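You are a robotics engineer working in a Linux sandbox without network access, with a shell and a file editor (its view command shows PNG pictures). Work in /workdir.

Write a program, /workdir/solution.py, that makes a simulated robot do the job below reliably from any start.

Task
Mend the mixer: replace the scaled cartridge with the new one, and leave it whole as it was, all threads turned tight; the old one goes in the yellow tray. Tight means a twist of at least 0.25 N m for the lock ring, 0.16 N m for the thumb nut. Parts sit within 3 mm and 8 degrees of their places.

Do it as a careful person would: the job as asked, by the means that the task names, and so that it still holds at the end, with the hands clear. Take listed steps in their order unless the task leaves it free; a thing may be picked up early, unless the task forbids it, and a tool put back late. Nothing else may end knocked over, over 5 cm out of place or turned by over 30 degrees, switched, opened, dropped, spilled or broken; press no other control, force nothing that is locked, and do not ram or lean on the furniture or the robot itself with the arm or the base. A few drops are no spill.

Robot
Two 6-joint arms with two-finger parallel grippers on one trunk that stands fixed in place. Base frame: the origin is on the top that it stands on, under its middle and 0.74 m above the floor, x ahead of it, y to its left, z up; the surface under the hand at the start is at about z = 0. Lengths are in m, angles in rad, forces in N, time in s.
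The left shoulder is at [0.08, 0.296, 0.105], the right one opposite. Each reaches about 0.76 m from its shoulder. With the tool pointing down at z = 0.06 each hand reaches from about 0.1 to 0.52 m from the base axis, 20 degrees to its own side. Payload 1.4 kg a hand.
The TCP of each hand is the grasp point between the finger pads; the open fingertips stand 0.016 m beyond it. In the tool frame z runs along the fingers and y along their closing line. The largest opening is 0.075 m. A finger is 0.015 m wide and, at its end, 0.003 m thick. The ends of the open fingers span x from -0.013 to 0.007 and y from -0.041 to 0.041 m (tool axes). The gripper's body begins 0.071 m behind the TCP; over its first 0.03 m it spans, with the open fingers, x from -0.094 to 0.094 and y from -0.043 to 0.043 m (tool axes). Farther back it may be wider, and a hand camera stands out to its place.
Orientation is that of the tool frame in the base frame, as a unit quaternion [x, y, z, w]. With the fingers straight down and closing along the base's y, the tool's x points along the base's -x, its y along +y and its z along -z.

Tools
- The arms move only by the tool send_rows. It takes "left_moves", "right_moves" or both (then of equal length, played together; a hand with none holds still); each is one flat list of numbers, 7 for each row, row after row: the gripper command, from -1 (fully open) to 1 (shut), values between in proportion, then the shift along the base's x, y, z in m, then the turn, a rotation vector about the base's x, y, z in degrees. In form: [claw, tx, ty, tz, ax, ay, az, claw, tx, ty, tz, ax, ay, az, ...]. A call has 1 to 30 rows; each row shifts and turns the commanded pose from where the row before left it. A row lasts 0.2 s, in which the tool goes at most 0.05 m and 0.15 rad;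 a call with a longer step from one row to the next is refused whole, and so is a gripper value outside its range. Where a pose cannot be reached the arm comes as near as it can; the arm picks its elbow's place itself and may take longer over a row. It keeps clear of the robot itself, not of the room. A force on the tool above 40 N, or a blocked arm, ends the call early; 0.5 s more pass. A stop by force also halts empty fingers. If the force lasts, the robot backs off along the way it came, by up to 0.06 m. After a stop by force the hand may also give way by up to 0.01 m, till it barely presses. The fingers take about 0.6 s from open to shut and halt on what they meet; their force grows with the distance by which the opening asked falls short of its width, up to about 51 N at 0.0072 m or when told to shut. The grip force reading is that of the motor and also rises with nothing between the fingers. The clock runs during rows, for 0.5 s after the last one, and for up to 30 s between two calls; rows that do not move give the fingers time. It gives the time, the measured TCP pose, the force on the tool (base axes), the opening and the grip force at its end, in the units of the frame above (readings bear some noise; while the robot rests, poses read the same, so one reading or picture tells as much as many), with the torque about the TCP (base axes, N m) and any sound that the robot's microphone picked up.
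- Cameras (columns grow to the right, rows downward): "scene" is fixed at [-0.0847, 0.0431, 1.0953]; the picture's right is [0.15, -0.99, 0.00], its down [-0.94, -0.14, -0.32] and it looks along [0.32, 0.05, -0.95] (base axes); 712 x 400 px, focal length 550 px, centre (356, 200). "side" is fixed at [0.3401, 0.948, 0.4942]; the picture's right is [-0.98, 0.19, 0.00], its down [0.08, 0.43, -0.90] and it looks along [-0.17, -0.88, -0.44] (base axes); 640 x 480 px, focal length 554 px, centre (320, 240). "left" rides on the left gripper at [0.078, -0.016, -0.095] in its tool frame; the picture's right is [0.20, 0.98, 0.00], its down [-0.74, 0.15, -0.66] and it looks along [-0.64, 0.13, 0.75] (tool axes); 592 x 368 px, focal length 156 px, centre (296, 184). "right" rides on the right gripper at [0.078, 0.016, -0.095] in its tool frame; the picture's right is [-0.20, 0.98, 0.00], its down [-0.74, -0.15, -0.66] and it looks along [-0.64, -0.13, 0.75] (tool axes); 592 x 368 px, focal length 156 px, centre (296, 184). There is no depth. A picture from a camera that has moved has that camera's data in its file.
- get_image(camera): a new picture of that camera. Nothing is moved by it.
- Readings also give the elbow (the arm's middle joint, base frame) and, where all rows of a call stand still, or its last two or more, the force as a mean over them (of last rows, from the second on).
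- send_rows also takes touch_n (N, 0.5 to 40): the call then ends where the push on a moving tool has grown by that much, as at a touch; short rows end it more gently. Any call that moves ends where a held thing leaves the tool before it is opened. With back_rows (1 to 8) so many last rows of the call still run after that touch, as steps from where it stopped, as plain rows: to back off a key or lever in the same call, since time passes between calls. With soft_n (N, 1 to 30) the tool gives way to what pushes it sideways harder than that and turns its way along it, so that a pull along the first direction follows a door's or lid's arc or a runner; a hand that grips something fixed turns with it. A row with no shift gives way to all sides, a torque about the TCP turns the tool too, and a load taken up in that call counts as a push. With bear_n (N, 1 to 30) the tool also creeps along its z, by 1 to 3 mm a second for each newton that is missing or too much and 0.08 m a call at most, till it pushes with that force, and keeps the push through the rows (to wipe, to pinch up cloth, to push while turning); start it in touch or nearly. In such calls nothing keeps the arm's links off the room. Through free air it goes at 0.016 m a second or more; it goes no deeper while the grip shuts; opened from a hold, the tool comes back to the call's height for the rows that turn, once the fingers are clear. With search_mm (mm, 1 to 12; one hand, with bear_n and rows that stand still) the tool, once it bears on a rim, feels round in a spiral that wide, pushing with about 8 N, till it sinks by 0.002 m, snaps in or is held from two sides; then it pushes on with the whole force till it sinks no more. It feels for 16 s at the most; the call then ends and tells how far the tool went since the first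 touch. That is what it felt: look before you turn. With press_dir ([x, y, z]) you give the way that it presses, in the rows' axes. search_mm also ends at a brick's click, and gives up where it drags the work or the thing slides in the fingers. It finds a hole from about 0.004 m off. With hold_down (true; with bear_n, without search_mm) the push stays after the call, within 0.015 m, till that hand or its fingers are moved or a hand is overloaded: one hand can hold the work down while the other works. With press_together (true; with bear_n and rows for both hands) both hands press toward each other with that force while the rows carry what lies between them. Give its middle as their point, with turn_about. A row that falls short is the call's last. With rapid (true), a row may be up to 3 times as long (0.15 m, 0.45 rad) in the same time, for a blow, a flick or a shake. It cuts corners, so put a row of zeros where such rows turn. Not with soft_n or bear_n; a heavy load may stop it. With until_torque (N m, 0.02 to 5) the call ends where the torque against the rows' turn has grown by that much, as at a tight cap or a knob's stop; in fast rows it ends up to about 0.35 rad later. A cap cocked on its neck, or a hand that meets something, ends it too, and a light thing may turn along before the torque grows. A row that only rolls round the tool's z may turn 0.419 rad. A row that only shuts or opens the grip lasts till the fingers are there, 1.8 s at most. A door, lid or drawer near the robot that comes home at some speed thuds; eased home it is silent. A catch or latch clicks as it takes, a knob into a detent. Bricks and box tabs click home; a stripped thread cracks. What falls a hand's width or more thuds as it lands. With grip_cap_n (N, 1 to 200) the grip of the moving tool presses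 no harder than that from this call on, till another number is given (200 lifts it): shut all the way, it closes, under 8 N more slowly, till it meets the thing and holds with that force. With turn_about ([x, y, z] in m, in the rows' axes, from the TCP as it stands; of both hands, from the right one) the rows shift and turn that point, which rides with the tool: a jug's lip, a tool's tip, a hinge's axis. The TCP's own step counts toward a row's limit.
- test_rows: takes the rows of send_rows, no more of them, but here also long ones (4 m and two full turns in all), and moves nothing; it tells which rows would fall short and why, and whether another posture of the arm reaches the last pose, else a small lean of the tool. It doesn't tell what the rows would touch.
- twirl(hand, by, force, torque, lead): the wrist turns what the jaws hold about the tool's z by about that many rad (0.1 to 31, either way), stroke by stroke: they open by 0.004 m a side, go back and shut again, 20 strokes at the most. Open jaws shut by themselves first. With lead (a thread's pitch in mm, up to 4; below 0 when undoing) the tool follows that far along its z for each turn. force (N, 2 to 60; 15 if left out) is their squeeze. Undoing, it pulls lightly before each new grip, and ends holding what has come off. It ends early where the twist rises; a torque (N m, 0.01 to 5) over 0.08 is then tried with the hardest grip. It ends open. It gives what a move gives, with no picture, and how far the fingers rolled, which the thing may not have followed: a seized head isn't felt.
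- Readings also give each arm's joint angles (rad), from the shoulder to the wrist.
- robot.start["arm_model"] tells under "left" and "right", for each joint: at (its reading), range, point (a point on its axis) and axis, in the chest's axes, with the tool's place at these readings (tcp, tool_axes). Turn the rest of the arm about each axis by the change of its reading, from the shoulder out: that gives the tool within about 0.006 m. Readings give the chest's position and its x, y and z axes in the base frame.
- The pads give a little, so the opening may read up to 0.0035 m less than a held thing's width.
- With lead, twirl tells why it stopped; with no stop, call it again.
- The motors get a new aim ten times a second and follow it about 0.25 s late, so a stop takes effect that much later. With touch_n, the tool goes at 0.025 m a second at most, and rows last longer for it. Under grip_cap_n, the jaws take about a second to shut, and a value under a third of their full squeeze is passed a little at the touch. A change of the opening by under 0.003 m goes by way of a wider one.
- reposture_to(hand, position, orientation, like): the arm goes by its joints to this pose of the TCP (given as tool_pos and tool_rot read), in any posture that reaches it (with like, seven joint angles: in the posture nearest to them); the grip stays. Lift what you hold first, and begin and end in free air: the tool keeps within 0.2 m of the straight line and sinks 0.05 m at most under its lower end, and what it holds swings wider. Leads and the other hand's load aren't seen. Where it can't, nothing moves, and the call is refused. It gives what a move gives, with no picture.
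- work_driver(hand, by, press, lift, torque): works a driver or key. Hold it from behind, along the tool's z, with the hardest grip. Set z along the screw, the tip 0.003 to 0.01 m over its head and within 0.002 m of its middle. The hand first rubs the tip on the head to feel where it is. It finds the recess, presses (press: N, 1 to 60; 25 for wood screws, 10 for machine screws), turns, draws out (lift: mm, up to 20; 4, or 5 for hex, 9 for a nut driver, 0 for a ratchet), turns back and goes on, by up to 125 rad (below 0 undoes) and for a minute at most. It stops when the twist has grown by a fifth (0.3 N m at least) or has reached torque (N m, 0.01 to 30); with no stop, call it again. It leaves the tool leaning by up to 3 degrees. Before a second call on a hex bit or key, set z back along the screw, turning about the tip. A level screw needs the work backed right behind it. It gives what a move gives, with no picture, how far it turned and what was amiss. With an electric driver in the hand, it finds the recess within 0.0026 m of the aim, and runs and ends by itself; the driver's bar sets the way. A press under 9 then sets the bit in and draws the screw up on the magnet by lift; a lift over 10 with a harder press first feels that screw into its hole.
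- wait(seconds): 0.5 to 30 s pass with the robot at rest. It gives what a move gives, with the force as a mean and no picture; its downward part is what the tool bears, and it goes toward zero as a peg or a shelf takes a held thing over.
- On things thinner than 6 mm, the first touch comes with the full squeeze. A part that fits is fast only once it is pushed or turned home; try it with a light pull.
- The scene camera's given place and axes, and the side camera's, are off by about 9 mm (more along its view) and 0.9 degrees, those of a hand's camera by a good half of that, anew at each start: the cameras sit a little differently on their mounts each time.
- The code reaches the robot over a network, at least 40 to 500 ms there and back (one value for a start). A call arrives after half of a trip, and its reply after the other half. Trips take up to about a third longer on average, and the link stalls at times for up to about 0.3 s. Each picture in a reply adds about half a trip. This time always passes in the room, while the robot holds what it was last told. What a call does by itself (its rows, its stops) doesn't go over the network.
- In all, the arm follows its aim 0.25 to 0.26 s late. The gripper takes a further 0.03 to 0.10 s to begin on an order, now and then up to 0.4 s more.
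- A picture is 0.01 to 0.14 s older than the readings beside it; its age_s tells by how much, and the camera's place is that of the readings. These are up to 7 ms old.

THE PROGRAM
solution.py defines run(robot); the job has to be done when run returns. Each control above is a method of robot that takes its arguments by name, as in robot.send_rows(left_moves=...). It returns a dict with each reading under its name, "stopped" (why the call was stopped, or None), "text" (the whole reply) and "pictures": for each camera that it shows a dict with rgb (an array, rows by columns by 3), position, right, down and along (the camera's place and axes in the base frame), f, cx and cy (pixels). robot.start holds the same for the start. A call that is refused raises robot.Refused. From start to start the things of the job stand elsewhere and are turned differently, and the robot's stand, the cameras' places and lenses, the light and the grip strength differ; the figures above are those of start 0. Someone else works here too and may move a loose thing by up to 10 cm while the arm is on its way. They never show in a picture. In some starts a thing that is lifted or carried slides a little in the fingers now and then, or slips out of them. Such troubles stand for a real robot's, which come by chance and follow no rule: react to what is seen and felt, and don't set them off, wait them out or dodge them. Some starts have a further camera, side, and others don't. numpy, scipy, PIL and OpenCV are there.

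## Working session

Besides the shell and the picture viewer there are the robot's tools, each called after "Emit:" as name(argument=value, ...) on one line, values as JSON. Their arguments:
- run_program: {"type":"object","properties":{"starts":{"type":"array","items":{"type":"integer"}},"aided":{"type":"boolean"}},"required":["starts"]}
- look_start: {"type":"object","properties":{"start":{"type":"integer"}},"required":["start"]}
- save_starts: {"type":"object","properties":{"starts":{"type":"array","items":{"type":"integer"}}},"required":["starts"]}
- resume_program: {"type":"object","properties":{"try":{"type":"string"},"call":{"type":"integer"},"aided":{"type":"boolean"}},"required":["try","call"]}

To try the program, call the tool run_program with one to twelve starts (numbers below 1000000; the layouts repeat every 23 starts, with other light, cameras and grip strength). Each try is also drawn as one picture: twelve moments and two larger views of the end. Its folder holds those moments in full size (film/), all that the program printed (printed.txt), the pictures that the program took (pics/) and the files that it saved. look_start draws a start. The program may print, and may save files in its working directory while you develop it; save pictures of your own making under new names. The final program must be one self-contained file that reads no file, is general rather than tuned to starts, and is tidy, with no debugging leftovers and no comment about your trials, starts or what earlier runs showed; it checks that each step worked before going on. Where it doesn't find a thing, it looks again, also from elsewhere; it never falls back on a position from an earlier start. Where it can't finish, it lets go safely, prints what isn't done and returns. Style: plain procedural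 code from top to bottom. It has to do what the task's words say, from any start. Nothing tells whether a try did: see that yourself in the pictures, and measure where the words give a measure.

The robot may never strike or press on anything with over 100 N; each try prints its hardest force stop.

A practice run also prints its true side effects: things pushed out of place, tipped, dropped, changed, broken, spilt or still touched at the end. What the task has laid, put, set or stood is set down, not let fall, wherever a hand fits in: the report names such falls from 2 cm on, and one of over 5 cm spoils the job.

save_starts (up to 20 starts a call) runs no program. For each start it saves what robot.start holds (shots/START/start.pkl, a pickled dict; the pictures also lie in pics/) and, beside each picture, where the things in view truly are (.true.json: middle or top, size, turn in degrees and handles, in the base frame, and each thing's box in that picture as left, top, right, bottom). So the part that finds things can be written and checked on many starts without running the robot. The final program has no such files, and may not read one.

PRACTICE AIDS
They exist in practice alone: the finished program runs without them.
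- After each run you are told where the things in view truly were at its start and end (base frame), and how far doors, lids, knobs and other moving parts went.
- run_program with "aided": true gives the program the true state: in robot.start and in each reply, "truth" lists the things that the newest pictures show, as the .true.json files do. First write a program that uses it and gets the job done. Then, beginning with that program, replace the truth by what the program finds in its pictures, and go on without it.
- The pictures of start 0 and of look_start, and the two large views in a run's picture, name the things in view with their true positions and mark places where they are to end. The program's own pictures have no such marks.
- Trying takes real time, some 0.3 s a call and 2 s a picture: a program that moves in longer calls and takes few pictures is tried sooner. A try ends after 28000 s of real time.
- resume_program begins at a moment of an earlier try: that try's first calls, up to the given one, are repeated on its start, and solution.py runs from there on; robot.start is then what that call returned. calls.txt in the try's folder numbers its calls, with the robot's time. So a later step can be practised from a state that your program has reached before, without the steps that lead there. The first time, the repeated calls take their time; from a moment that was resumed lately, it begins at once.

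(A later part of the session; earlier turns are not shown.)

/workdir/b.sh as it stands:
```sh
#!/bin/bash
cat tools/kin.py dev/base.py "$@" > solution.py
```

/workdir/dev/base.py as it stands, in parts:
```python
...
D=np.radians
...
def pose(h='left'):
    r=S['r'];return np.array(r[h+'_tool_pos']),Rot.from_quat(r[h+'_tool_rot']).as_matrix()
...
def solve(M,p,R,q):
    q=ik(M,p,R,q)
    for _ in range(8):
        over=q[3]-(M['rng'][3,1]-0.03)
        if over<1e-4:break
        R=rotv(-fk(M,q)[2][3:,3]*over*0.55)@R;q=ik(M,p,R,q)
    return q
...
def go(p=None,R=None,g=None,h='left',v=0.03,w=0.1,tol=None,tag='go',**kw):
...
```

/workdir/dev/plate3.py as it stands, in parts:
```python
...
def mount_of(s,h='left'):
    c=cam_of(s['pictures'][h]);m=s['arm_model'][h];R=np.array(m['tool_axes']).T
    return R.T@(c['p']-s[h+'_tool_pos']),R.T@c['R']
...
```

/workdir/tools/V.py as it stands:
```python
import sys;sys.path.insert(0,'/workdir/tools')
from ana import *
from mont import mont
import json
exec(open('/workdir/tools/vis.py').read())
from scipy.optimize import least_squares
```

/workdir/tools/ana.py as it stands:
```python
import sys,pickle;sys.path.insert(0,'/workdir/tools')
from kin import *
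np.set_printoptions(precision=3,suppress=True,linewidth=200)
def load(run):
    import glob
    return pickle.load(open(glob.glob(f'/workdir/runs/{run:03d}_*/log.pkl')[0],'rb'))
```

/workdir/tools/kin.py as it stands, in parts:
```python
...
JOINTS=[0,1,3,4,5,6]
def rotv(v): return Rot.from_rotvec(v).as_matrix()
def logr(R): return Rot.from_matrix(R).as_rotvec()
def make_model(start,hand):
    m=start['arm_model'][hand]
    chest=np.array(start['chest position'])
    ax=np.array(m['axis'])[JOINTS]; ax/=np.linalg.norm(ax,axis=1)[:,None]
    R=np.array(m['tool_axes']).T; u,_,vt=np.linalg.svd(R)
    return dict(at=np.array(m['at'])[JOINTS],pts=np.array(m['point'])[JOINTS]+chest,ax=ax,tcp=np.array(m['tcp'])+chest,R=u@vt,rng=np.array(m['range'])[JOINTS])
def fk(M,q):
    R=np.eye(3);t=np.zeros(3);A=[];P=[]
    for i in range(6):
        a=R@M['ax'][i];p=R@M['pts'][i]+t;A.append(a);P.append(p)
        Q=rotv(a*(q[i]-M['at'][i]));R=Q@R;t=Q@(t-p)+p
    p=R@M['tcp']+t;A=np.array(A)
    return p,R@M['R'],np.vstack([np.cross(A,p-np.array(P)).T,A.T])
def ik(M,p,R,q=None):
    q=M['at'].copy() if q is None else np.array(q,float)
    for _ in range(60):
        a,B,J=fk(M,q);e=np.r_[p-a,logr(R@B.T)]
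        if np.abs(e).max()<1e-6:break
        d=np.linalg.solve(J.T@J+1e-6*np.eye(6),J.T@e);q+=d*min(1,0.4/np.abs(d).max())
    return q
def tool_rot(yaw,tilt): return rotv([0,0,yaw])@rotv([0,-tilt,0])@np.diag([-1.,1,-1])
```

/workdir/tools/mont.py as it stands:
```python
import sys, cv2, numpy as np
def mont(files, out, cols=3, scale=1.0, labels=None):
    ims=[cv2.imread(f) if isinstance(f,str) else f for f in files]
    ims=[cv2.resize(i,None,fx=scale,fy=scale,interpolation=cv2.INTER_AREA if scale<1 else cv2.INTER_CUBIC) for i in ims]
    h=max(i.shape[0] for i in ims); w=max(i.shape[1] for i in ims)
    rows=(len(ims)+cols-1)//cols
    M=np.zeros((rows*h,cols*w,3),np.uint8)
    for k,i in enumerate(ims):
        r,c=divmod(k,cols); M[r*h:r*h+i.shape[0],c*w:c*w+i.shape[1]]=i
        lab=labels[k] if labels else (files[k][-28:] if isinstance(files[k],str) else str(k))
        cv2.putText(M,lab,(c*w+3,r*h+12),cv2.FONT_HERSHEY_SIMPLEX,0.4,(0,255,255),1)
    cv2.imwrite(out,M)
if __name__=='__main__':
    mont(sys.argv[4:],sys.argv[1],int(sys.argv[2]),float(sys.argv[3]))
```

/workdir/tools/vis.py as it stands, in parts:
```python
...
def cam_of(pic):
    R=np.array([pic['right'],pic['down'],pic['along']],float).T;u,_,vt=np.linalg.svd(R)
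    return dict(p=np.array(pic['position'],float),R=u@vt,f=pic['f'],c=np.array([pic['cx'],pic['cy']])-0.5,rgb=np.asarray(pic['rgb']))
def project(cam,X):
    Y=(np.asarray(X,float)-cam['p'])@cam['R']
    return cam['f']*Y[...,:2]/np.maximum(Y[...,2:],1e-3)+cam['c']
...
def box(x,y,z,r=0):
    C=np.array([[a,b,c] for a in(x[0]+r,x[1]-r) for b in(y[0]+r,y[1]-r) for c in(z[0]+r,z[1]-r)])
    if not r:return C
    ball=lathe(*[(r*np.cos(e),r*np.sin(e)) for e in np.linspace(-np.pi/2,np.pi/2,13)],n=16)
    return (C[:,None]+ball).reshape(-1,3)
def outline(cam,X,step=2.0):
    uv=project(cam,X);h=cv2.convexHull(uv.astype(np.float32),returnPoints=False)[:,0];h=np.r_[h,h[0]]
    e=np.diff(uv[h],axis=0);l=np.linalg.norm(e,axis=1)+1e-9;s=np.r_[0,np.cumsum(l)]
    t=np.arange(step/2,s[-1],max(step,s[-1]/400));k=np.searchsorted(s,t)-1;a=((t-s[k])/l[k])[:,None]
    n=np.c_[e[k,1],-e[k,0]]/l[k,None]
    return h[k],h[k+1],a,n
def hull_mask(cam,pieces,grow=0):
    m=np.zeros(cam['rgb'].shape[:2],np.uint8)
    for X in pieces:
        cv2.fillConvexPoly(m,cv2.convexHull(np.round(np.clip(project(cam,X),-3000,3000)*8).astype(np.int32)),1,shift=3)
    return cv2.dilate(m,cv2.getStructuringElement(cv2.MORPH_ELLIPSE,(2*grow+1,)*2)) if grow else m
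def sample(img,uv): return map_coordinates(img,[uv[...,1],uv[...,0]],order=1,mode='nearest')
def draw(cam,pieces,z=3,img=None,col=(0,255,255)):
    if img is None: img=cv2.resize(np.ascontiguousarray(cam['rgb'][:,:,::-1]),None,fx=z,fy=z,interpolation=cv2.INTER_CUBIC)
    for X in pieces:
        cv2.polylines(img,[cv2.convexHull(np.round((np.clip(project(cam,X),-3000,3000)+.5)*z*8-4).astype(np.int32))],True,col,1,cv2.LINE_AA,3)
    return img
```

View /workdir/v/a.png

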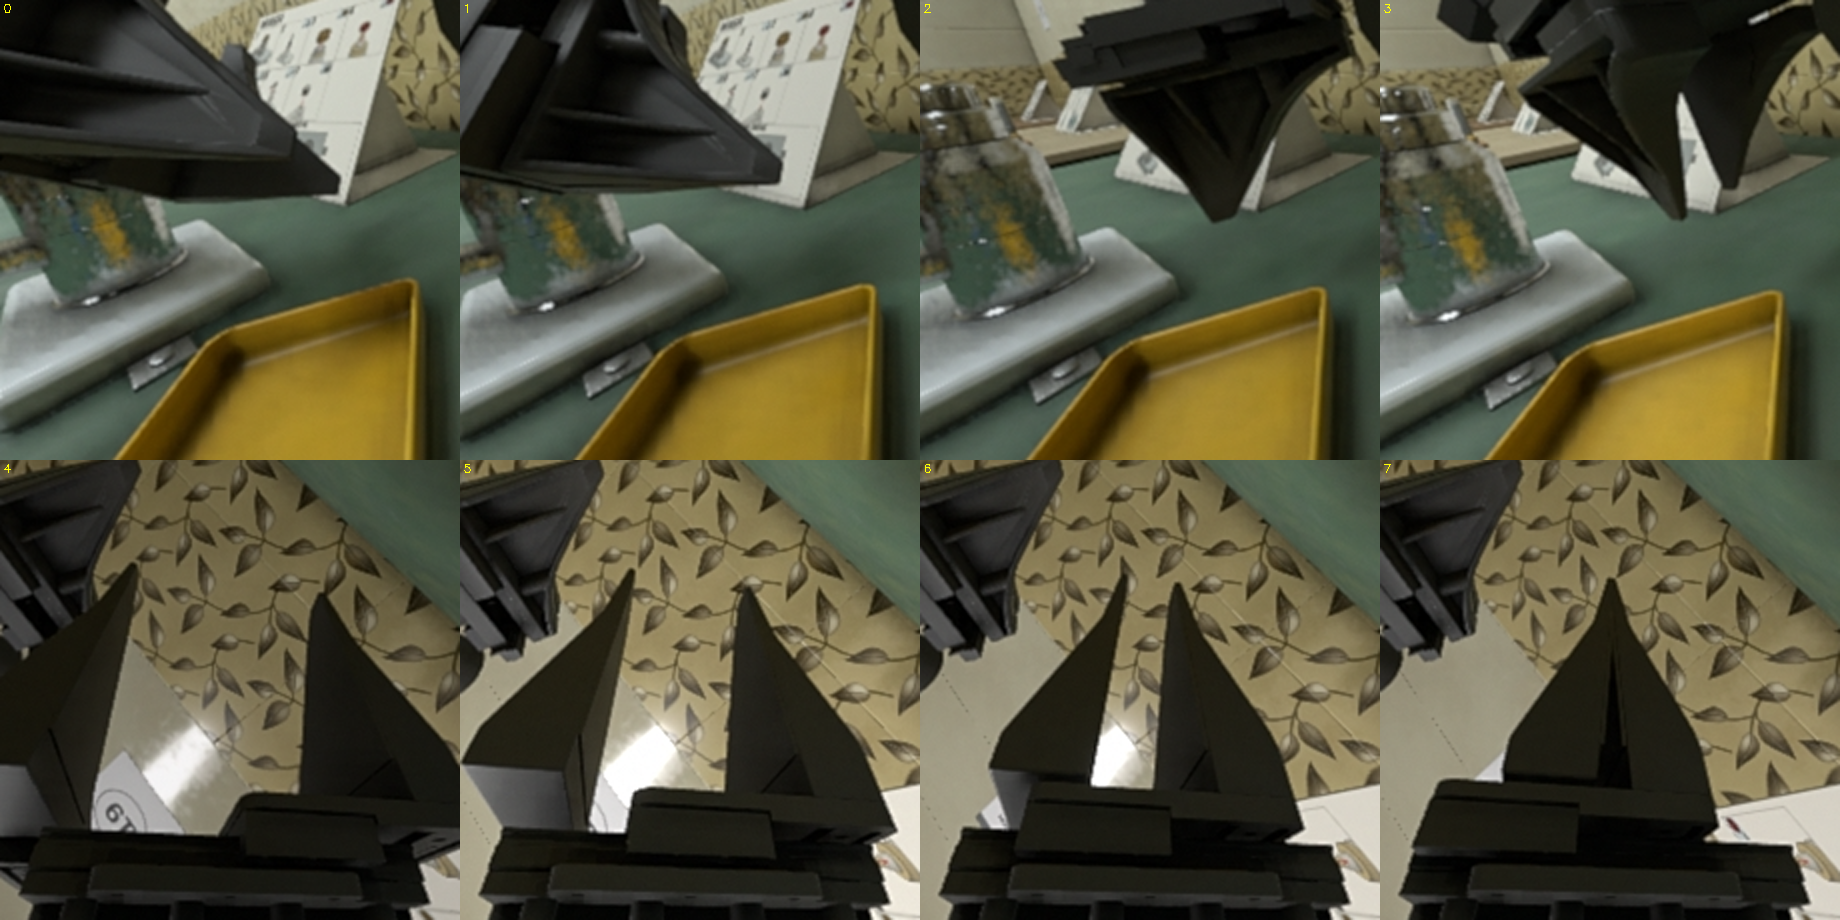

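```bash
cd /workdir; cat > tools/jd.py <<'E'
import sys;sys.path.insert(0,'/workdir/tools')
from ana import *
L=load(int(sys.argv[1]));M=make_model(L[0],'left');qp=None
f=lambda a:' '.join('%5.1f'%x for x in a)
n=0
for d in L:
    if 'aim' not in d or d['hand']!='left': continue
    q0=np.array(d['left_joint angles'])[JOINTS];q=ik(M,np.array(d['left_tool_pos']),Rot.from_quat(d['left_tool_rot']).as_matrix(),q0)
    n+=1
    if qp is not None and int(sys.argv[2])<=n<=int(sys.argv[3]):print(d['tag'][:4].ljust(4),'daim',f(np.clip((d['aim']-ap)*1e3,-99,99)),'| moved',f(np.clip((q-qp)*1e3,-99,99)),'| left',f((d['aim']-q)*1e3))
    qp=q;ap=d['aim']
E
python3 tools/jd.py 7 48 77
```

```text
go+  daim   2.5  -4.0  -1.0  -0.3   4.8   1.4 | moved   3.7 -15.0  -4.7   4.6   6.4   2.1 | left   6.3  15.3  17.5 -15.6  -6.1   6.3
go+  daim  -1.2  11.0   3.8  -4.9  -1.6  -0.7 | moved  -1.8  15.0   1.2  -4.5  -4.2  -0.6 | left   6.9  11.2  20.1 -16.0  -3.5   6.2
go+  daim   0.7  -4.0   2.6  -0.3   2.6  -0.1 | moved   1.5  -2.3   2.0  -0.3   7.9   4.5 | left   6.1   9.5  20.8 -16.0  -8.8   1.6
go   daim -11.8  24.4 -99.0  99.0  -5.3 -17.6 | moved  -5.4  29.0 -99.0  99.0 -12.5  -9.9 | left  -0.3   4.9   2.2  -0.6  -1.6  -6.1
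go+  daim  11.0   0.0  32.0 -24.0   0.0  13.0 | moved   5.3  -1.4  19.7 -10.0   3.5   3.2 | left   5.4   6.4  14.5 -14.6  -5.1   3.7
go+  daim  -0.7  -3.2  -6.3   1.4   3.7   2.1 | moved  -1.9  -4.8 -10.0   1.2   0.0  -0.8 | left   6.5   8.1  18.2 -14.3  -1.4   6.6
go+  daim   1.1   1.7   3.7   0.2   3.7   2.9 | moved   0.5   0.7  -7.4   8.8   3.9   2.6 | left   7.1   9.1  29.3 -22.9  -1.6   6.9
go+  daim   0.6   1.0  11.1  -8.6  -0.2   0.3 | moved   3.3  -0.7  24.4 -16.3   6.4   6.6 | left   4.5  10.8  16.0 -15.2  -8.1   0.5
go   daim -20.4   2.2 -46.0  31.6  -8.0 -26.0 | moved  -8.8   3.1 -25.8  10.3 -12.2 -14.1 | left  -7.1   9.9  -4.2   6.1  -3.9 -11.4
go+  daim  11.0  -0.0  32.0 -24.0  -0.0  13.0 | moved  -0.9   0.8  11.9  -1.1   0.1  -4.5 | left   4.7   9.1  15.9 -16.8  -4.1   6.1
go+  daim   0.2  -1.7  -0.1  -1.6   4.1   5.6 | moved  -2.5  -0.7   1.6  -4.2   7.1   9.3 | left   7.5   8.1  14.2 -14.2  -7.1   2.4
go+  daim   2.7  -1.0  -1.8   2.6  -3.0  -3.7 | moved   5.4  -1.1  -7.2   5.5  -0.8  -5.4 | left   4.8   8.3  19.6 -17.2  -9.3   4.0
go+  daim  -2.6   0.2   5.4  -2.9  -2.2   1.6 | moved  -2.5   0.6  22.4 -14.9 -11.3  -0.5 | left   4.7   7.9   2.7  -5.1  -0.2   6.2
go   daim   0.0 -52.6  99.0 -84.3  27.1   2.2 | moved  -0.7 -13.6  85.3 -70.7  11.4   5.9 | left   5.4 -31.1  22.9 -18.7  15.5   2.5
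go+  daim  -0.2  26.0  -0.0   0.0 -18.0  -0.0 | moved  -0.3 -10.9  -0.2   0.4   4.9  -5.0 | left   5.5   5.8  23.0 -19.1  -7.4   7.5
go+  daim   0.8  -2.0  20.4 -14.0  -7.2   1.3 | moved  -0.9  -0.5  23.3 -21.3  -9.5   4.1 | left   7.3   4.2  20.1 -11.8  -5.1   4.7
go+  daim   1.8  -1.6  -3.0   7.3   2.3  -2.8 | moved   2.9   0.1  -2.1   9.4   5.0  -5.3 | left   6.2   2.5  19.3 -13.9  -7.8   7.2
go+  daim  -1.1  -1.7  -0.8  -2.1  -2.7   2.5 | moved  -2.7  -0.3 -13.4   7.3  -8.1   1.9 | left   7.8   1.1  31.9 -23.2  -2.4   7.8
go   daim   1.6 -32.1  39.9 -32.0  23.4   0.0 | moved   1.4  -3.9  49.4 -40.9   4.9   2.9 | left   8.0 -27.1  22.4 -14.3  16.1   4.9
go   daim   0.0  -4.0  26.2 -22.2   0.0 -12.4 | moved   0.7  -1.4  26.4 -19.6   1.7  -1.3 | left   7.3 -29.6  22.2 -16.9  14.5  -6.2
go   daim   0.0  -3.4  25.2 -21.8 -18.0  -0.0 | moved  -0.1   3.3  22.8 -19.9  -5.9  -3.3 | left   7.4 -36.3  24.6 -18.8   2.3  -3.0
go   daim   0.0  -2.8  24.3 -21.4  18.0  13.0 | moved   0.6  -1.8  19.1 -18.2   3.2   4.1 | left   6.8 -37.3  29.7 -22.1  17.1   5.9
go   daim -11.0  -2.3  23.4 -21.1  -0.0 -13.0 | moved  -3.3  -6.0  34.3 -29.9   4.9  -1.4 | left  -0.9 -33.6  18.9 -13.3  12.2  -5.7
go   daim  11.0  -1.8  22.6 -20.8 -18.0   0.0 | moved   4.2   0.1  12.6 -13.7  -5.8   0.4 | left   5.9 -35.5  28.8 -20.4  -0.0  -6.1
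go   daim -10.6   1.8 -54.6  44.8  17.5   0.2 | moved  -3.9   0.7 -27.3  24.6   5.0  -0.6 | left  -0.8 -34.4   1.5  -0.2  12.5  -5.3
go   daim  10.2   2.3 -23.4  21.1 -17.0   0.0 | moved   3.9  -1.7 -13.7  16.5  -2.3   0.3 | left   5.5 -30.4  -8.2   4.4  -2.2  -5.6
go   daim -10.2   3.2 -24.3  21.4   0.0   0.0 | moved  -3.4   0.1 -27.1  22.4  -0.2   0.4 | left  -1.4 -27.3  -5.3   3.4  -2.0  -6.0
go   daim  10.6   0.0 -25.2  21.8   0.0   0.1 | moved   2.0  -2.6 -12.8  11.8  -2.6  -1.7 | left   7.2 -24.7 -17.8  13.4   0.7  -4.3
go   daim   0.0  33.0 -26.2  22.2  17.0   0.0 | moved   2.1   3.5 -30.2  26.6   4.7  -0.8 | left   5.1   4.8 -13.8   8.9  13.0  -3.4
go   daim -11.0   4.6 -27.3  22.7 -17.5  12.7 | moved  -4.1   0.3 -29.1  20.8  -2.8   2.4 | left  -1.8   9.1 -11.9  10.8  -1.7   6.9
```

```bash
cd /workdir; python3 - <<'E'
import sys;sys.path.insert(0,'tools')
from ana import *
L=load(7);M=make_model(L[0],'left')
f=lambda a:' '.join('%5.1f'%x for x in a)
n=0
for d in L:
    if 'aim' not in d or d['hand']!='left': continue
    q0=np.array(d['left_joint angles'])[JOINTS];q=ik(M,np.array(d['left_tool_pos']),Rot.from_quat(d['left_tool_rot']).as_matrix(),q0)
    n+=1
    J=fk(M,q)[2];tau=J.T@np.r_[d['left_mean force'],d['left_ft_torque']]
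    if 50<=n<=71:print(d['tag'][:4].ljust(4),'raw-ik',f((q0-q)*1e3),'| left',f((d['aim']-q)*1e3),'| tau',f(tau*10),d['t'])
E
```

```text
go+  raw-ik  -1.8  -1.4  -0.1  -0.8  -1.2  -1.4 | left   6.1   9.5  20.8 -16.0  -8.8   1.6 | tau  -3.9  -8.3  -3.7   2.1   2.2  -1.3 125.3
go   raw-ik   0.6  -0.4   3.0  -0.6   2.3   1.5 | left  -0.3   4.9   2.2  -0.6  -1.6  -6.1 | tau  -2.5  15.8  30.8  24.8   1.6  -0.3 127.6
go+  raw-ik   0.3  -0.9   2.3  -2.6  -1.2  -0.7 | left   5.4   6.4  14.5 -14.6  -5.1   3.7 | tau  -2.8  -7.4  -7.5  -3.2   1.8  -0.8 130.3
go+  raw-ik   0.2  -1.1   1.3  -0.8   0.8   0.1 | left   6.5   8.1  18.2 -14.3  -1.4   6.6 | tau  -3.7  -6.2  -2.5   1.7   1.9  -1.4 133.0
go+  raw-ik  -0.3   0.2   0.7  -0.6  -0.1  -0.5 | left   7.1   9.1  29.3 -22.9  -1.6   6.9 | tau  -1.6 -12.0  -8.2  -0.4   1.4  -0.6 135.7
go+  raw-ik  -0.6   1.0   0.3  -1.3  -0.5  -0.2 | left   4.5  10.8  16.0 -15.2  -8.1   0.5 | tau  -2.5 -11.2 -11.1  -4.3   2.0  -0.5 138.3
go   raw-ik   0.2  -0.2   0.1   0.4   0.8  -0.0 | left  -7.1   9.9  -4.2   6.1  -3.9 -11.4 | tau   4.0   9.5  21.1  18.2  -1.5   0.7 139.8
go+  raw-ik   1.1  -0.9   2.2  -2.5   0.6   1.5 | left   4.7   9.1  15.9 -16.8  -4.1   6.1 | tau  -2.5  -8.5  -7.5  -1.9   1.7  -0.9 142.5
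go+  raw-ik  -0.4  -0.2   0.6  -1.3  -1.4  -0.9 | left   7.5   8.1  14.2 -14.2  -7.1   2.4 | tau  -4.7   3.8  11.2  10.8   2.2  -1.4 145.2
go+  raw-ik   0.2   0.9   0.8  -1.9  -0.6   0.5 | left   4.8   8.3  19.6 -17.2  -9.3   4.0 | tau  -3.1 -13.4 -11.8  -3.7   1.9  -0.8 147.9
go+  raw-ik   0.7   0.3   1.4  -0.9   0.7  -1.0 | left   4.7   7.9   2.7  -5.1  -0.2   6.2 | tau  -1.6  -8.0  -7.7  -2.9   1.4  -0.6 150.6
go   raw-ik   1.4  -0.0   1.1  -0.2   1.3   0.1 | left   5.4 -31.1  22.9 -18.7  15.5   2.5 | tau  -2.4 -12.9 -30.2 -24.5   0.4   0.3 152.5
go+  raw-ik  -0.3  -0.2   1.3  -0.6   0.4   0.2 | left   5.5   5.8  23.0 -19.1  -7.4   7.5 | tau  -3.4  -5.3  -0.8   3.4   2.2  -0.7 155.3
go+  raw-ik   0.6   0.3   1.0   1.6  -1.1   0.1 | left   7.3   4.2  20.1 -11.8  -5.1   4.7 | tau  -3.7 -10.6 -10.8  -4.0   2.2  -0.6 157.9
go+  raw-ik  -0.2  -1.8   5.1  -3.7  -1.1  -0.6 | left   6.2   2.5  19.3 -13.9  -7.8   7.2 | tau  -3.9 -11.4 -13.2  -6.2   2.2  -0.8 160.6
go+  raw-ik   0.5  -1.6   2.5  -3.0  -0.0  -0.6 | left   7.8   1.1  31.9 -23.2  -2.4   7.8 | tau  -3.0 -12.6 -11.5  -3.3   2.1  -1.1 163.3
go   raw-ik   1.1   1.4   0.1   1.9   1.1   0.6 | left   8.0 -27.1  22.4 -14.3  16.1   4.9 | tau  -4.2 -11.0 -25.5 -20.1   1.0  -0.0 165.2
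go   raw-ik   0.4   0.8  -2.3   1.5   0.4  -0.2 | left   7.3 -29.6  22.2 -16.9  14.5  -6.2 | tau  -3.9 -12.8 -28.5 -21.9   0.9   0.7 166.6
go   raw-ik   0.5  -2.5   2.9  -2.6   1.3   1.1 | left   7.4 -36.3  24.6 -18.8   2.3  -3.0 | tau  -1.8 -10.8 -26.9 -21.2   0.9   1.0 167.8
go   raw-ik  -0.1  -0.7   1.8  -2.4   0.1  -1.0 | left   6.8 -37.3  29.7 -22.1  17.1   5.9 | tau  -0.4 -11.4 -28.1 -21.8   0.2   0.1 169.1
go   raw-ik  -0.8  -1.6   3.5  -1.5   0.2   0.3 | left  -0.9 -33.6  18.9 -13.3  12.2  -5.7 | tau   2.1 -10.9 -28.0 -21.9  -1.4   1.4 170.6
go   raw-ik   1.0  -1.7   3.9  -1.8   0.9  -0.1 | left   5.9 -35.5  28.8 -20.4  -0.0  -6.1 | tau  -1.7  -9.7 -26.5 -20.9   0.7   1.3 172.2
```

```bash
cd /workdir; cat > dev/e4.py <<'E'
def main(robot):
    p,R=pose()
    go([p[0]-0.04,p[1],0.21],tool_rot(0,D(18)))
    go([0.33,0.0,0.21],tool_rot(D(-30),D(18)))
    R=tool_rot(D(-47),D(13));c=np.array([.30,0.04,.16]);go(c,R)
    def rows(dz,n,hold=2):
        r=robot.send_rows(left_moves=[-1,0,0,dz/n,0,0,0]*n+[-1,0,0,0,0,0,0]*hold);return r
    def pr(t,r):print(t,np.round(np.array(r['left_tool_pos'])*1000,1),np.array(r['left_joint angles'])[JOINTS],r.get('left_mean force'))
    for n in(1,5,20):
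        for k in range(4):
            rows(.02,2);pr('down%d'%n,rows(-.02,n))
        pr('wait',robot.wait(seconds=5))
    for k in range(16):pr('small',rows(-.001,1))
    pr('wait',robot.wait(seconds=5))
    for k in range(8):pr('tiny',rows(-.0003,1))
E
./b.sh dev/e4.py
```

```text
(no output)
```

Emit:
run_program(starts=[20])

```text
start 20: the program ran to its end; ended at 113 s after 55 calls; force stops 0; side effects: none; picture: runs/008_start20/film.png
truly, at the start (base frame, m): new cartridge middle [0.191, -0.061, 0.043], turned -66.0 degrees; mixer handle middle [0.308, 0.15, 0.136], turned -90.0 degrees; cover dome middle [0.34, 0.15, 0.109], turned -90.0 degrees; thumb nut middle [0.34, 0.15, 0.154], turned -90.0 degrees; yellow tray top [0.356, -0.067, 0.004], turned -129.0 degrees; leaflet middle [0.569, 0.373, 0.133], turned -86.0 degrees; scrap tray middle [0.356, -0.067, 0.013], turned -129.0 degrees
truly, at the end (base frame, m): new cartridge middle [0.191, -0.061, 0.043], turned -66.0 degrees; mixer handle middle [0.308, 0.15, 0.136], turned -90.0 degrees; cover dome middle [0.34, 0.15, 0.109], turned -90.0 degrees; thumb nut middle [0.34, 0.15, 0.154], turned -90.0 degrees; yellow tray top [0.356, -0.067, 0.004], turned -129.0 degrees; scrap tray middle [0.356, -0.067, 0.013], turned -129.0 degrees; leaflet middle [0.569, 0.373, 0.133], turned -86.0 degrees
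2] [4.08, -4.79, 4.05]
down20 [300.8  41.2 159.6] [ 0.82   0.288  1.34   1.29   1.569 -0.002] [4.06, -4.85, 4.07]
down20 [300.2  41.4 158.7] [ 0.82   0.288  1.346  1.288  1.569 -0.002] [4.15, -4.87, 4.13]
wait [300.   41.5 158.5] [ 0.82   0.288  1.347  1.286  1.569 -0.002] [4.12, -4.48, 3.72]
small [300.3  41.4 158.4] [ 0.82   0.288  1.347  1.285  1.569 -0.002] [3.55, -3.85, 3.17]
small [300.6  41.5 156.8] [ 0.82   0.286  1.353  1.281  1.569 -0.002] [4.02, -4.74, 3.82]
small [299.9  41.7 155.8] [ 0.82   0.286  1.358  1.278  1.569 -0.002] [4.51, -5.26, 3.77]
small [300.   41.8 155.7] [ 0.82   0.286  1.358  1.278  1.569 -0.002] [3.74, -4.25, 3.54]
small [300.5  41.4 155.6] [ 0.82   0.286  1.36   1.274  1.569 -0.002] [4.09, -4.86, 3.67]
small [300.9  41.2 153.8] [ 0.82   0.286  1.367  1.267  1.569 -0.002] [3.87, -4.87, 3.38]
small [300.8  41.1 152.2] [ 0.82   0.286  1.374  1.26   1.569 -0.002] [4.19, -5.35, 3.76]
small [300.6  41.  150.9] [ 0.822  0.286  1.379  1.257  1.569 -0.002] [4.58, -5.26, 3.83]
small [300.2  41.2 148.6] [0.822 0.286 1.389 1.25  1.569 0.   ] [4.87, -5.46, 3.75]
small [300.8  41.4 148.1] [ 0.82   0.286  1.391  1.248  1.569 -0.002] [4.96, -5.63, 3.54]
small [300.8  41.6 147. ] [ 0.82   0.284  1.395  1.244  1.569 -0.002] [4.44, -5.63, 3.6]
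small [300.7  41.6 146.1] [ 0.82   0.284  1.4    1.239  1.569 -0.002] [4.72, -5.3, 3.43]
small [300.9  41.2 145.6] [ 0.82   0.284  1.401  1.236  1.569 -0.002] [4.6, -5.59, 3.66]
small [301.   41.  144.8] [ 0.82   0.284  1.405  1.234  1.569 -0.002] [4.35, -5.64, 3.67]
small [300.7  41.  143.4] [0.82  0.284 1.41  1.227 1.569 0.   ] [4.67, -5.14, 3.48]
small [301.1  40.9 142.1] [0.82  0.284 1.417 1.222 1.569 0.   ] [4.4, -5.4, 3.47]
wait [300.9  41.2 141.9] [ 0.82   0.283  1.419  1.222  1.567 -0.002] [4.44, -5.08, 3.36]
tiny [300.8  41.2 141.9] [ 0.82   0.283  1.419  1.222  1.567 -0.002] [4.07, -4.62, 3.19]
tiny [300.8  41.3 141.9] [ 0.82   0.283  1.419  1.222  1.567 -0.002] [4.14, -4.82, 3.28]
tiny [300.9  41.1 141.8] [0.82  0.283 1.419 1.22  1.567 0.   ] [3.91, -4.67, 2.87]
tiny [300.9  41.1 141.8] [0.82  0.283 1.421 1.22  1.567 0.   ] [3.81, -4.32, 2.81]
tiny [301.   41.3 141.1] [ 0.82   0.283  1.422  1.218  1.567 -0.002] [4.59, -5.06, 3.53]
tiny [301.   41.4 141. ] [ 0.82   0.283  1.424  1.218  1.567 -0.002] [4.45, -5.79, 3.47]
tiny [301.1  41.5 140.6] [ 0.82   0.283  1.426  1.216  1.567 -0.002] [4.47, -5.11, 3.56]
tiny [301.1  41.5 140.6] [ 0.82   0.283  1.426  1.216  1.567 -0.002] [4.21, -5.17, 3.66]
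```

```bash
cd /workdir; sed -n 4,18p runs/008_start20/printed.txt
```

```text
down1 [299.7  40.6 157.8] [0.826 0.293 1.34  1.292 1.571 0.002] [4.31, -5.64, 4.04]
down1 [299.2  41.4 158.1] [0.824 0.291 1.342 1.293 1.571 0.002] [4.38, -5.72, 3.71]
down1 [300.3  41.8 158.4] [ 0.822  0.291  1.34   1.293  1.571 -0.002] [3.68, -5.85, 3.71]
down1 [300.6  40.9 159.2] [0.822 0.291 1.337 1.292 1.571 0.   ] [3.81, -4.52, 3.47]
wait [300.7  40.9 159. ] [0.822 0.291 1.339 1.29  1.569 0.   ] [3.85, -4.74, 3.61]
down5 [300.7  41.1 159.1] [ 0.82   0.291  1.34   1.29   1.569 -0.002] [4.24, -5.13, 3.64]
down5 [301.1  40.8 159.4] [ 0.82   0.291  1.337  1.29   1.569 -0.002] [4.17, -5.14, 3.81]
down5 [300.1  41.6 158. ] [ 0.822  0.29   1.346  1.288  1.569 -0.002] [4.48, -5.06, 3.82]
down5 [301.2  40.9 159.5] [ 0.82   0.29   1.337  1.29   1.569 -0.002] [4.28, -5.03, 3.59]
wait [301.1  41.2 159.2] [ 0.82   0.29   1.34   1.29   1.569 -0.002] [3.88, -4.71, 3.85]
down20 [300.8  41.2 160. ] [ 0.82   0.29   1.339  1.292  1.569 -0.002] [4.28, -4.73, 4.15]
down20 [300.3  41.3 159. ] [ 0.822  0.288  1.342  1.29   1.569 -0.002] [4.08, -4.79, 4.05]
down20 [300.8  41.2 159.6] [ 0.82   0.288  1.34   1.29   1.569 -0.002] [4.06, -4.85, 4.07]
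down20 [300.2  41.4 158.7] [ 0.82   0.288  1.346  1.288  1.569 -0.002] [4.15, -4.87, 4.13]
wait [300.   41.5 158.5] [ 0.82   0.288  1.347  1.286  1.569 -0.002] [4.12, -4.48, 3.72]
```

```bash
cd /workdir
cat > dev/tips1.py <<'E'
import sys;sys.path.insert(0,'/workdir/tools');sys.path.insert(0,'/workdir/dev')
from V import *
from plate3 import mount_of
ims=[];MM=[]
for s in range(23):
    d=pickle.load(open(f'shots/{s}/start.pkl','rb'));mp,mR=mount_of(d);MM.append(np.r_[mp*1000,np.degrees(logr(mR))])
    if s<12:
        cam=dict(cam_of(d['pictures']['left']),p=mp,R=mR)
        im=cv2.resize(np.ascontiguousarray(cam['rgb'][:,:,::-1]),None,fx=4,fy=4,interpolation=cv2.INTER_CUBIC)
        for sg in(-1,1):
            for x in(-.004,0,.004):
                u=(project(cam,[x,sg*.0375,.016])+.5)*4;cv2.circle(im,tuple(u.astype(int)),2,(0,0,255),-1)
            u=(project(cam,[0,sg*.0375,0])+.5)*4;cv2.circle(im,tuple(u.astype(int)),2,(255,0,0),-1)
        ims.append(im[135*4:215*4,225*4:375*4])
print(np.mean(MM,0),np.std(MM,0))
mont(ims,'v/a.png',3,1)
E
python3 dev/tips1.py
```

```text
[ 77.919 -16.    -95.135 -34.335 -27.945  74.696] [0.687 0.619 0.191 0.06  0.053 0.055]
```

View /workdir/v/a.png

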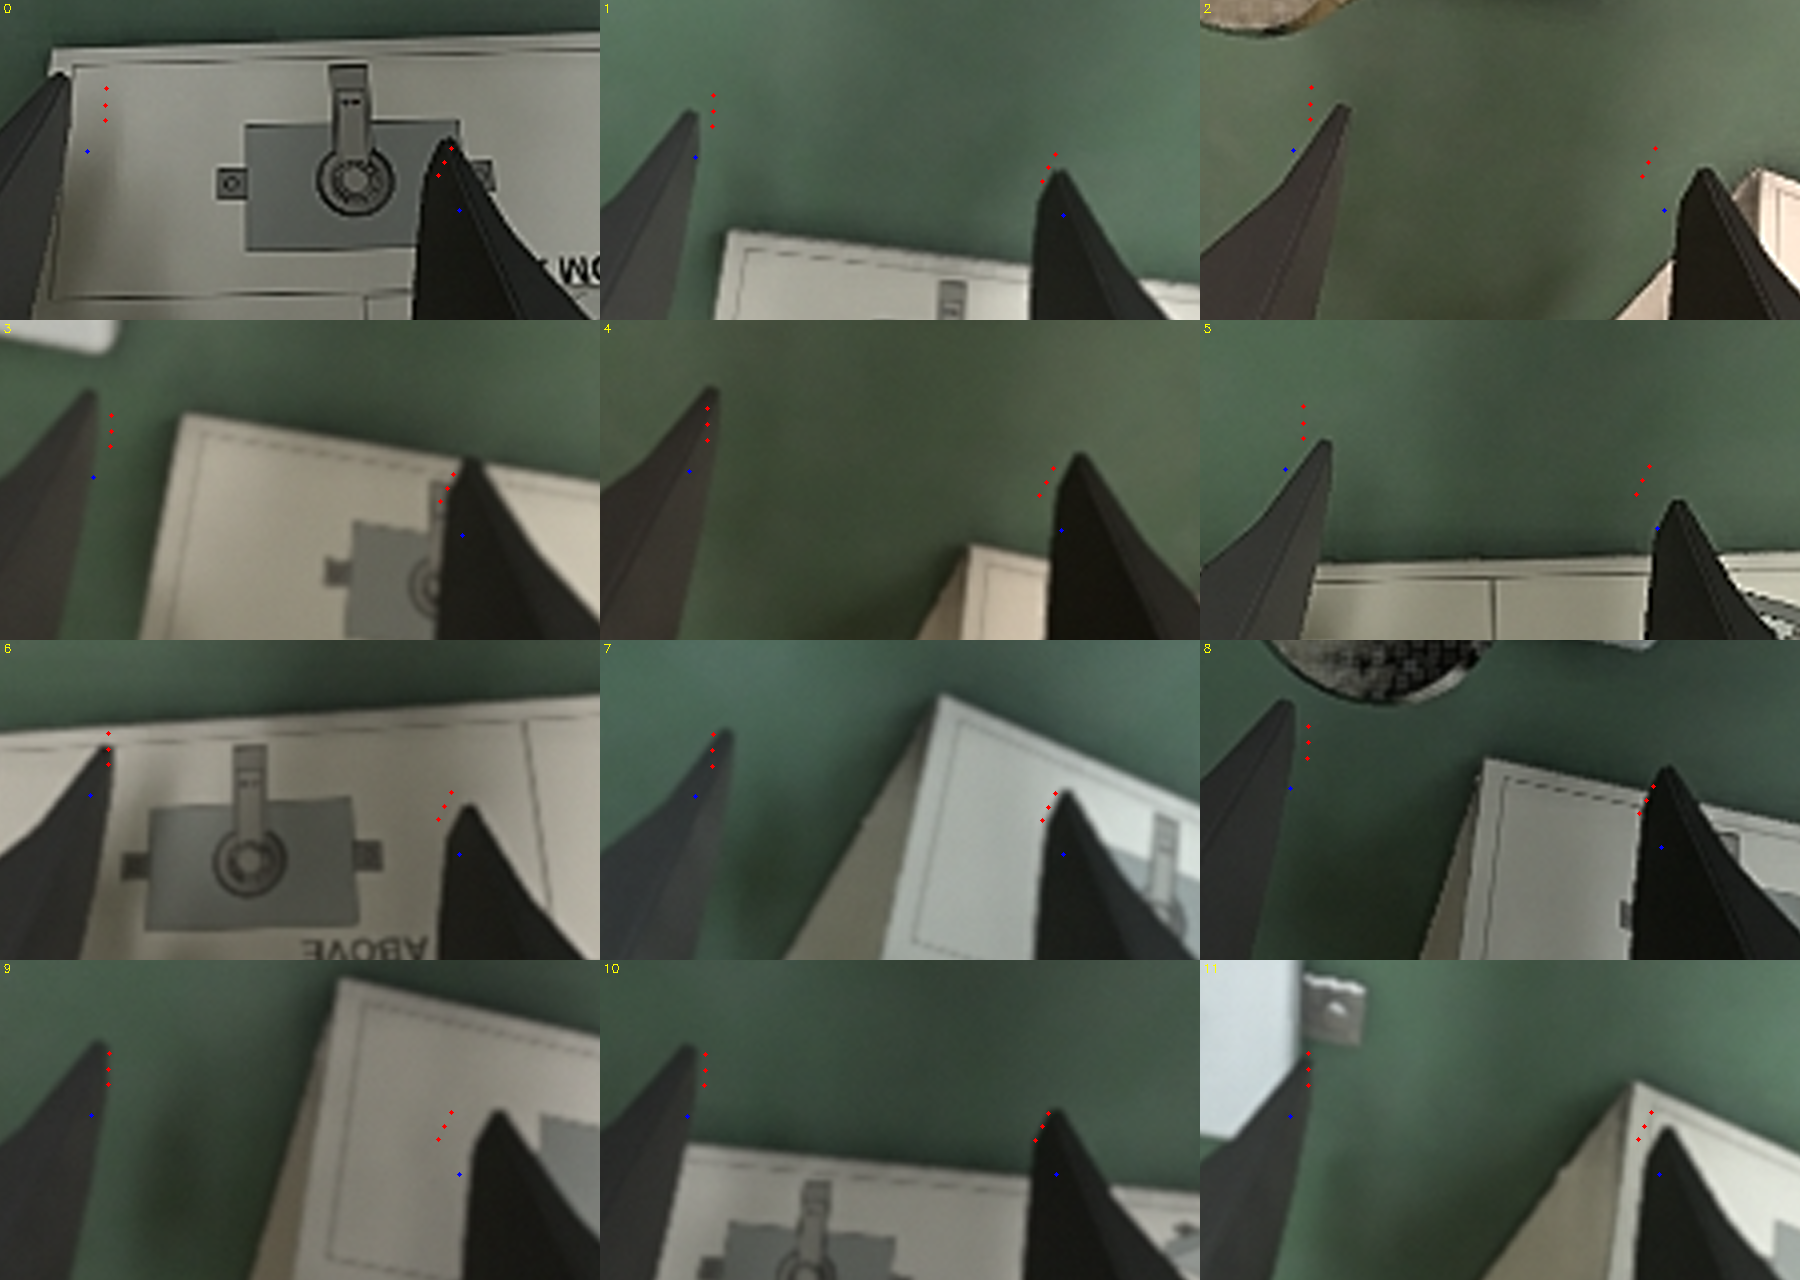

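```bash
cd /workdir; cat >> tools/vis.py <<'E'
def moved(cam,x,about):
    Q=rotv(x[3:6]);return dict(cam,p=Q@(cam['p']-about)+about+x[:3],R=Q@cam['R'])
def rim(cam,pieces,hide=(),grow=2,step=2.0,use=None):
    """sample points of the union's silhouette: indices into vstack(pieces), blend, normals"""
    uvs=[project(cam,X) for X in pieces];hulls=[cv2.convexHull(u.astype(np.float32))[:,0] for u in uvs]
    H,W=cam['rgb'].shape[:2];mask=hull_mask(cam,hide,grow);out=[];base=0
    for k,X in enumerate(pieces):
        if use is None or k in use:
            i,j,a,n=outline(cam,X,step);uv=project(cam,X[i]*(1-a)+X[j]*a)
            ok=(sample(mask,uv)==0)&(uv[:,0]>4)&(uv[:,1]>4)&(uv[:,0]<W-5)&(uv[:,1]<H-5)
            for m,h in enumerate(hulls):
                if m!=k:
                    e=np.roll(h,-1,0)-h;nn=np.c_[e[:,1],-e[:,0]];nn/=np.linalg.norm(nn,axis=1)[:,None]+1e-9
                    ok&=((uv+1.0*n)@nn.T-(h*nn).sum(1)).max(1)>0.7
            out.append((i[ok]+base,j[ok]+base,a[ok],n[ok],uv[ok]))
        base+=len(X)
    return [np.concatenate(c) for c in zip(*out)]
def profiles(cam,uv,n,reach):
    rgb=cam['rgb'].astype(np.float32);t=np.arange(-reach-3,reach+3.01,.25)
    P=uv[:,None]+t[:,None]*n[:,None];tan=np.c_[-n[:,1],n[:,0]][:,None]
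    return t,sum(cv2.remap(rgb,*(P+k*tan).astype(np.float32).transpose(2,0,1),cv2.INTER_CUBIC,borderMode=cv2.BORDER_REPLICATE) for k in(-.7,0,.7))/3
def peak(t,d,gate,least):
    sc=d*gate*(d>=np.roll(d,1,1))*(d>np.roll(d,-1,1));sc[:,:12]=0;sc[:,-12:]=0
    k=np.clip(sc.argmax(1),1,len(t)-2);r=np.arange(len(k))
    return t[k]+.125*(d[r,k-1]-d[r,k+1])/np.minimum(d[r,k-1]-2*d[r,k]+d[r,k+1],-1e-6),sc[r,k]>least
def slope(p): return gaussian_filter1d(p,2.,axis=1,order=1)*4
def green(p): return np.log((p[...,1]+8)/((p[...,0]+p[...,2])/2+8))
def edge_dark(t,p):
    l=p@[.3,.59,.11];return peak(t,slope(l),(np.roll(l,8,1)<85)&(np.abs(np.roll(green(p),10,1))<.1),3)
def edge_white(t,p):
    g=green(p);return peak(t,-slope(p@[.5,0,.5]),(np.roll(g,-10,1)>.13)&(np.roll(g,8,1)<.12),4)
def match(cam,pieces,finder,reach,hide=(),**kw):
    i,j,a,n,uv=rim(cam,pieces,hide,**kw)
    if not len(i):return i,j,a,n,uv
    off,ok=finder(*profiles(cam,uv,n,reach))
    return i[ok],j[ok],a[ok],n[ok],(uv+off[:,None]*n)[ok]
def misfit(cam,pieces,m):
    i,j,a,n,t=m;X=np.vstack(pieces);return ((project(cam,X[i]*(1-a)+X[j]*a)-t)*n).sum(1)
E
cat >> tools/V.py <<'E'
def bundle(V,p,sp,rematch,res,reaches,its=3,verbose=True):
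    """V views with 'x'; res(v,p,x)->(data residual in sigma, prior residual)"""
    p0=p.copy();n=len(p)
    for reach in reaches:
        for v in V:rematch(v,p,reach)
        for it in range(its):
            A=np.diag(1/sp**2);B=(p-p0)/sp**2;keep=[];allr=[]
            for v in V:
                f=lambda p,x:np.concatenate(res(v,p,x,reach))
                r0,r1=res(v,p,v['x'],reach);r=np.r_[r0,r1];w=np.r_[1/(1+(r0/1.5)**2),np.ones(len(r1))];allr.append(r0)
                Jp=np.array([f(p+1e-6*e,v['x'])-r for e in np.eye(n)]).T/1e-6;Jx=np.array([f(p,v['x']+1e-6*e)-r for e in np.eye(len(v['x']))]).T/1e-6
                Hi=np.linalg.inv(Jx.T*w@Jx);C=Jx.T*w@Jp;g=Jx.T*w@r;v['cov']=Hi;v['r']=r0
                A+=Jp.T*w@Jp-C.T@Hi@C;B+=Jp.T*w@r-C.T@Hi@g;keep.append((Hi,C,g))
            dp=-np.linalg.solve(A,B);p=p+dp
            for v,(Hi,C,g) in zip(V,keep):v['x']=v['x']-Hi@(g+C@dp)
        r=np.concatenate(allr)
        if verbose:print(reach,np.round(p*1000,2),len(r),'mad',round(np.median(np.abs(r))*1.48,2))
    print('sd',np.round(np.sqrt(np.diag(np.linalg.inv(A)))*1000,2))
    return p
MOUNT_P=np.array([.078,-.016,-.0951]);MOUNT_R=rotv(np.radians([-34.335,-27.945,74.696]))
E
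cat > dev/tips2.py <<'E'
import sys;sys.path.insert(0,'/workdir/tools');sys.path.insert(0,'/workdir/dev')
from V import *
from plate3 import mount_of
def finger(p,w):
    lv=[np.array([[x,y,z] for x in q[:2] for y in q[2:4]]) for q,z in zip([p[0:4],p[4:8],p[8:12]],[.016,p[12],-.04])]
    return [np.vstack(lv[k:k+2])*[1,s,1]+[0,s*w/2,0] for s in(1,-1) for k in(0,1)]
V=[]
for s in range(23):
    d=pickle.load(open(f'shots/{s}/start.pkl','rb'))
    for h in('left','right'):
        mp,mR=mount_of(d,h);mp=MOUNT_P*[1,1 if h=='left' else -1,1]
        V.append(dict(c=[(dict(cam_of(d['pictures'][h]),p=mp,R=mR),d[h+'_gripper_width'])],x=np.zeros(6)))
for run in(4,5,6):
    L=load(run);P=[d for d in L[1:] if 'pictures' in d and 'left' in d['pictures']]
    P=P[-6:] if run==4 else P
    V.append(dict(c=[(dict(cam_of(d['pictures']['left']),p=MOUNT_P,R=MOUNT_R),d['state']['left_gripper_width']) for d in P if d['state']['left_gripper_width']>.005],x=np.zeros(6)))
HIDE=[box((-.1,.1),(-.1,.1),(-.07,-.036))[[0,1,2,3]].tolist()+[[.04,-.1,-.036],[.04,.1,-.036]]]
HIDE=[np.array([[x,y,-.034] for x in(-.2,.045) for y in(-.1,.1)]+[[0,0,-.07]])]
def rematch(v,p,reach): v['m']=[match(moved(c,v['x'],c['p']),finger(p,w),edge_dark,reach,[],step=1.5) for c,w in v['c']];\
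    v['m']=[[q[(np.vstack(finger(p,w))[m[0]]*(1-m[2])+np.vstack(finger(p,w))[m[1]]*m[2])[:,2]>-.03] for q in m] for m,(c,w) in zip(v['m'],v['c'])]
def res(v,p,x,reach):
    return np.concatenate([misfit(moved(c,x,c['p']),finger(p,w),m) for (c,w),m in zip(v['c'],v['m'])])/(.1+.1*reach),np.r_[x[:3]/.003,x[3:]/.005]
p=np.array([-.004,.004,0,.002,-.013,.008,0,.005,-.035,.016,.001,.018,-.002])
p=bundle(V,p,np.full(13,.005),rematch,res,(12,12,8,5,3,2,1.5,1.5))
X=np.array([v['x'] for v in V]);print(X.mean(0)*1000,X.std(0)*1000);print(np.sqrt(np.diag(V[1]['cov']))*1000,np.sqrt(np.diag(V[-3]['cov']))*1000,V[-3]['x']*1000,V[2]['x']*1000,V[-1]['x']*1000,V[40]['x']*1000)
ims=[]
for v,k in[(V[0],0),(V[3],0),(V[4],0),(V[-3],1),(V[-3],3),(V[-3],4)]:
    c,w=v['c'][k];ims.append(draw(moved(c,v['x'],c['p']),finger(p,w),3)[130*3:290*3,180*3:400*3])
mont(ims,'v/a.png',3,1)
E
python3 dev/tips2.py
```

```text
12 [ -2.87   6.36   0.75   3.08 -18.1    8.2    0.25   6.17 -47.43   8.01   1.64  17.21  -4.29] 7675 mad 0.45
12 [ -3.94   6.48   0.57   3.3  -20.45   7.27   0.2    5.25 -52.14   7.82   2.35  17.3   -4.01] 9104 mad 0.32
8 [ -4.54   6.74   0.27   3.   -21.69   6.73   0.15   6.1  -53.92   7.27   2.69  18.15  -4.87] 9067 mad 0.34
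5 [ -4.64   6.98   0.05   2.84 -23.55   6.58   0.24   6.7  -54.6    7.1    2.79  18.87  -6.54] 9087 mad 0.41
3 [ -4.71   7.04  -0.03   2.74 -25.47   6.65   0.4    7.13 -54.68   7.04   2.78  19.35  -8.31] 9069 mad 0.45
2 [ -4.79   7.03  -0.06   2.71 -26.57   6.68   0.51   7.35 -54.73   6.94   2.77  19.64  -9.27] 9049 mad 0.46
1.5 [ -4.8    7.05  -0.08   2.67 -27.06   6.73   0.56   7.42 -54.69   6.93   2.74  19.73  -9.67] 9036 mad 0.48
1.5 [ -4.83   7.06  -0.07   2.68 -27.35   6.84   0.59   7.45 -54.47   7.     2.7   19.7  -10.02] 9016 mad 0.45
sd [0.43 0.43 0.03 0.03 0.43 0.42 0.02 0.03 0.46 0.43 0.04 0.1  0.1 ]
[ 0.307 -0.629  2.955  1.433 -0.246  2.399] [4.385 3.781 4.04  5.835 5.437 4.963]
[0.138 0.401 0.156 1.967 1.537 2.546] [0.136 0.1   0.117 0.668 1.505 0.673] [ 3.045  0.709  6.422 -4.973  8.235  9.163] [ 3.556  1.002  6.357 -3.412  0.796  9.07 ] [-3.636  2.795  0.333  4.732 -9.718 17.56 ] [ 0.376  0.868  7.582 -4.666 10.449  6.801]<string>:65: RuntimeWarning: invalid value encountered in log
```

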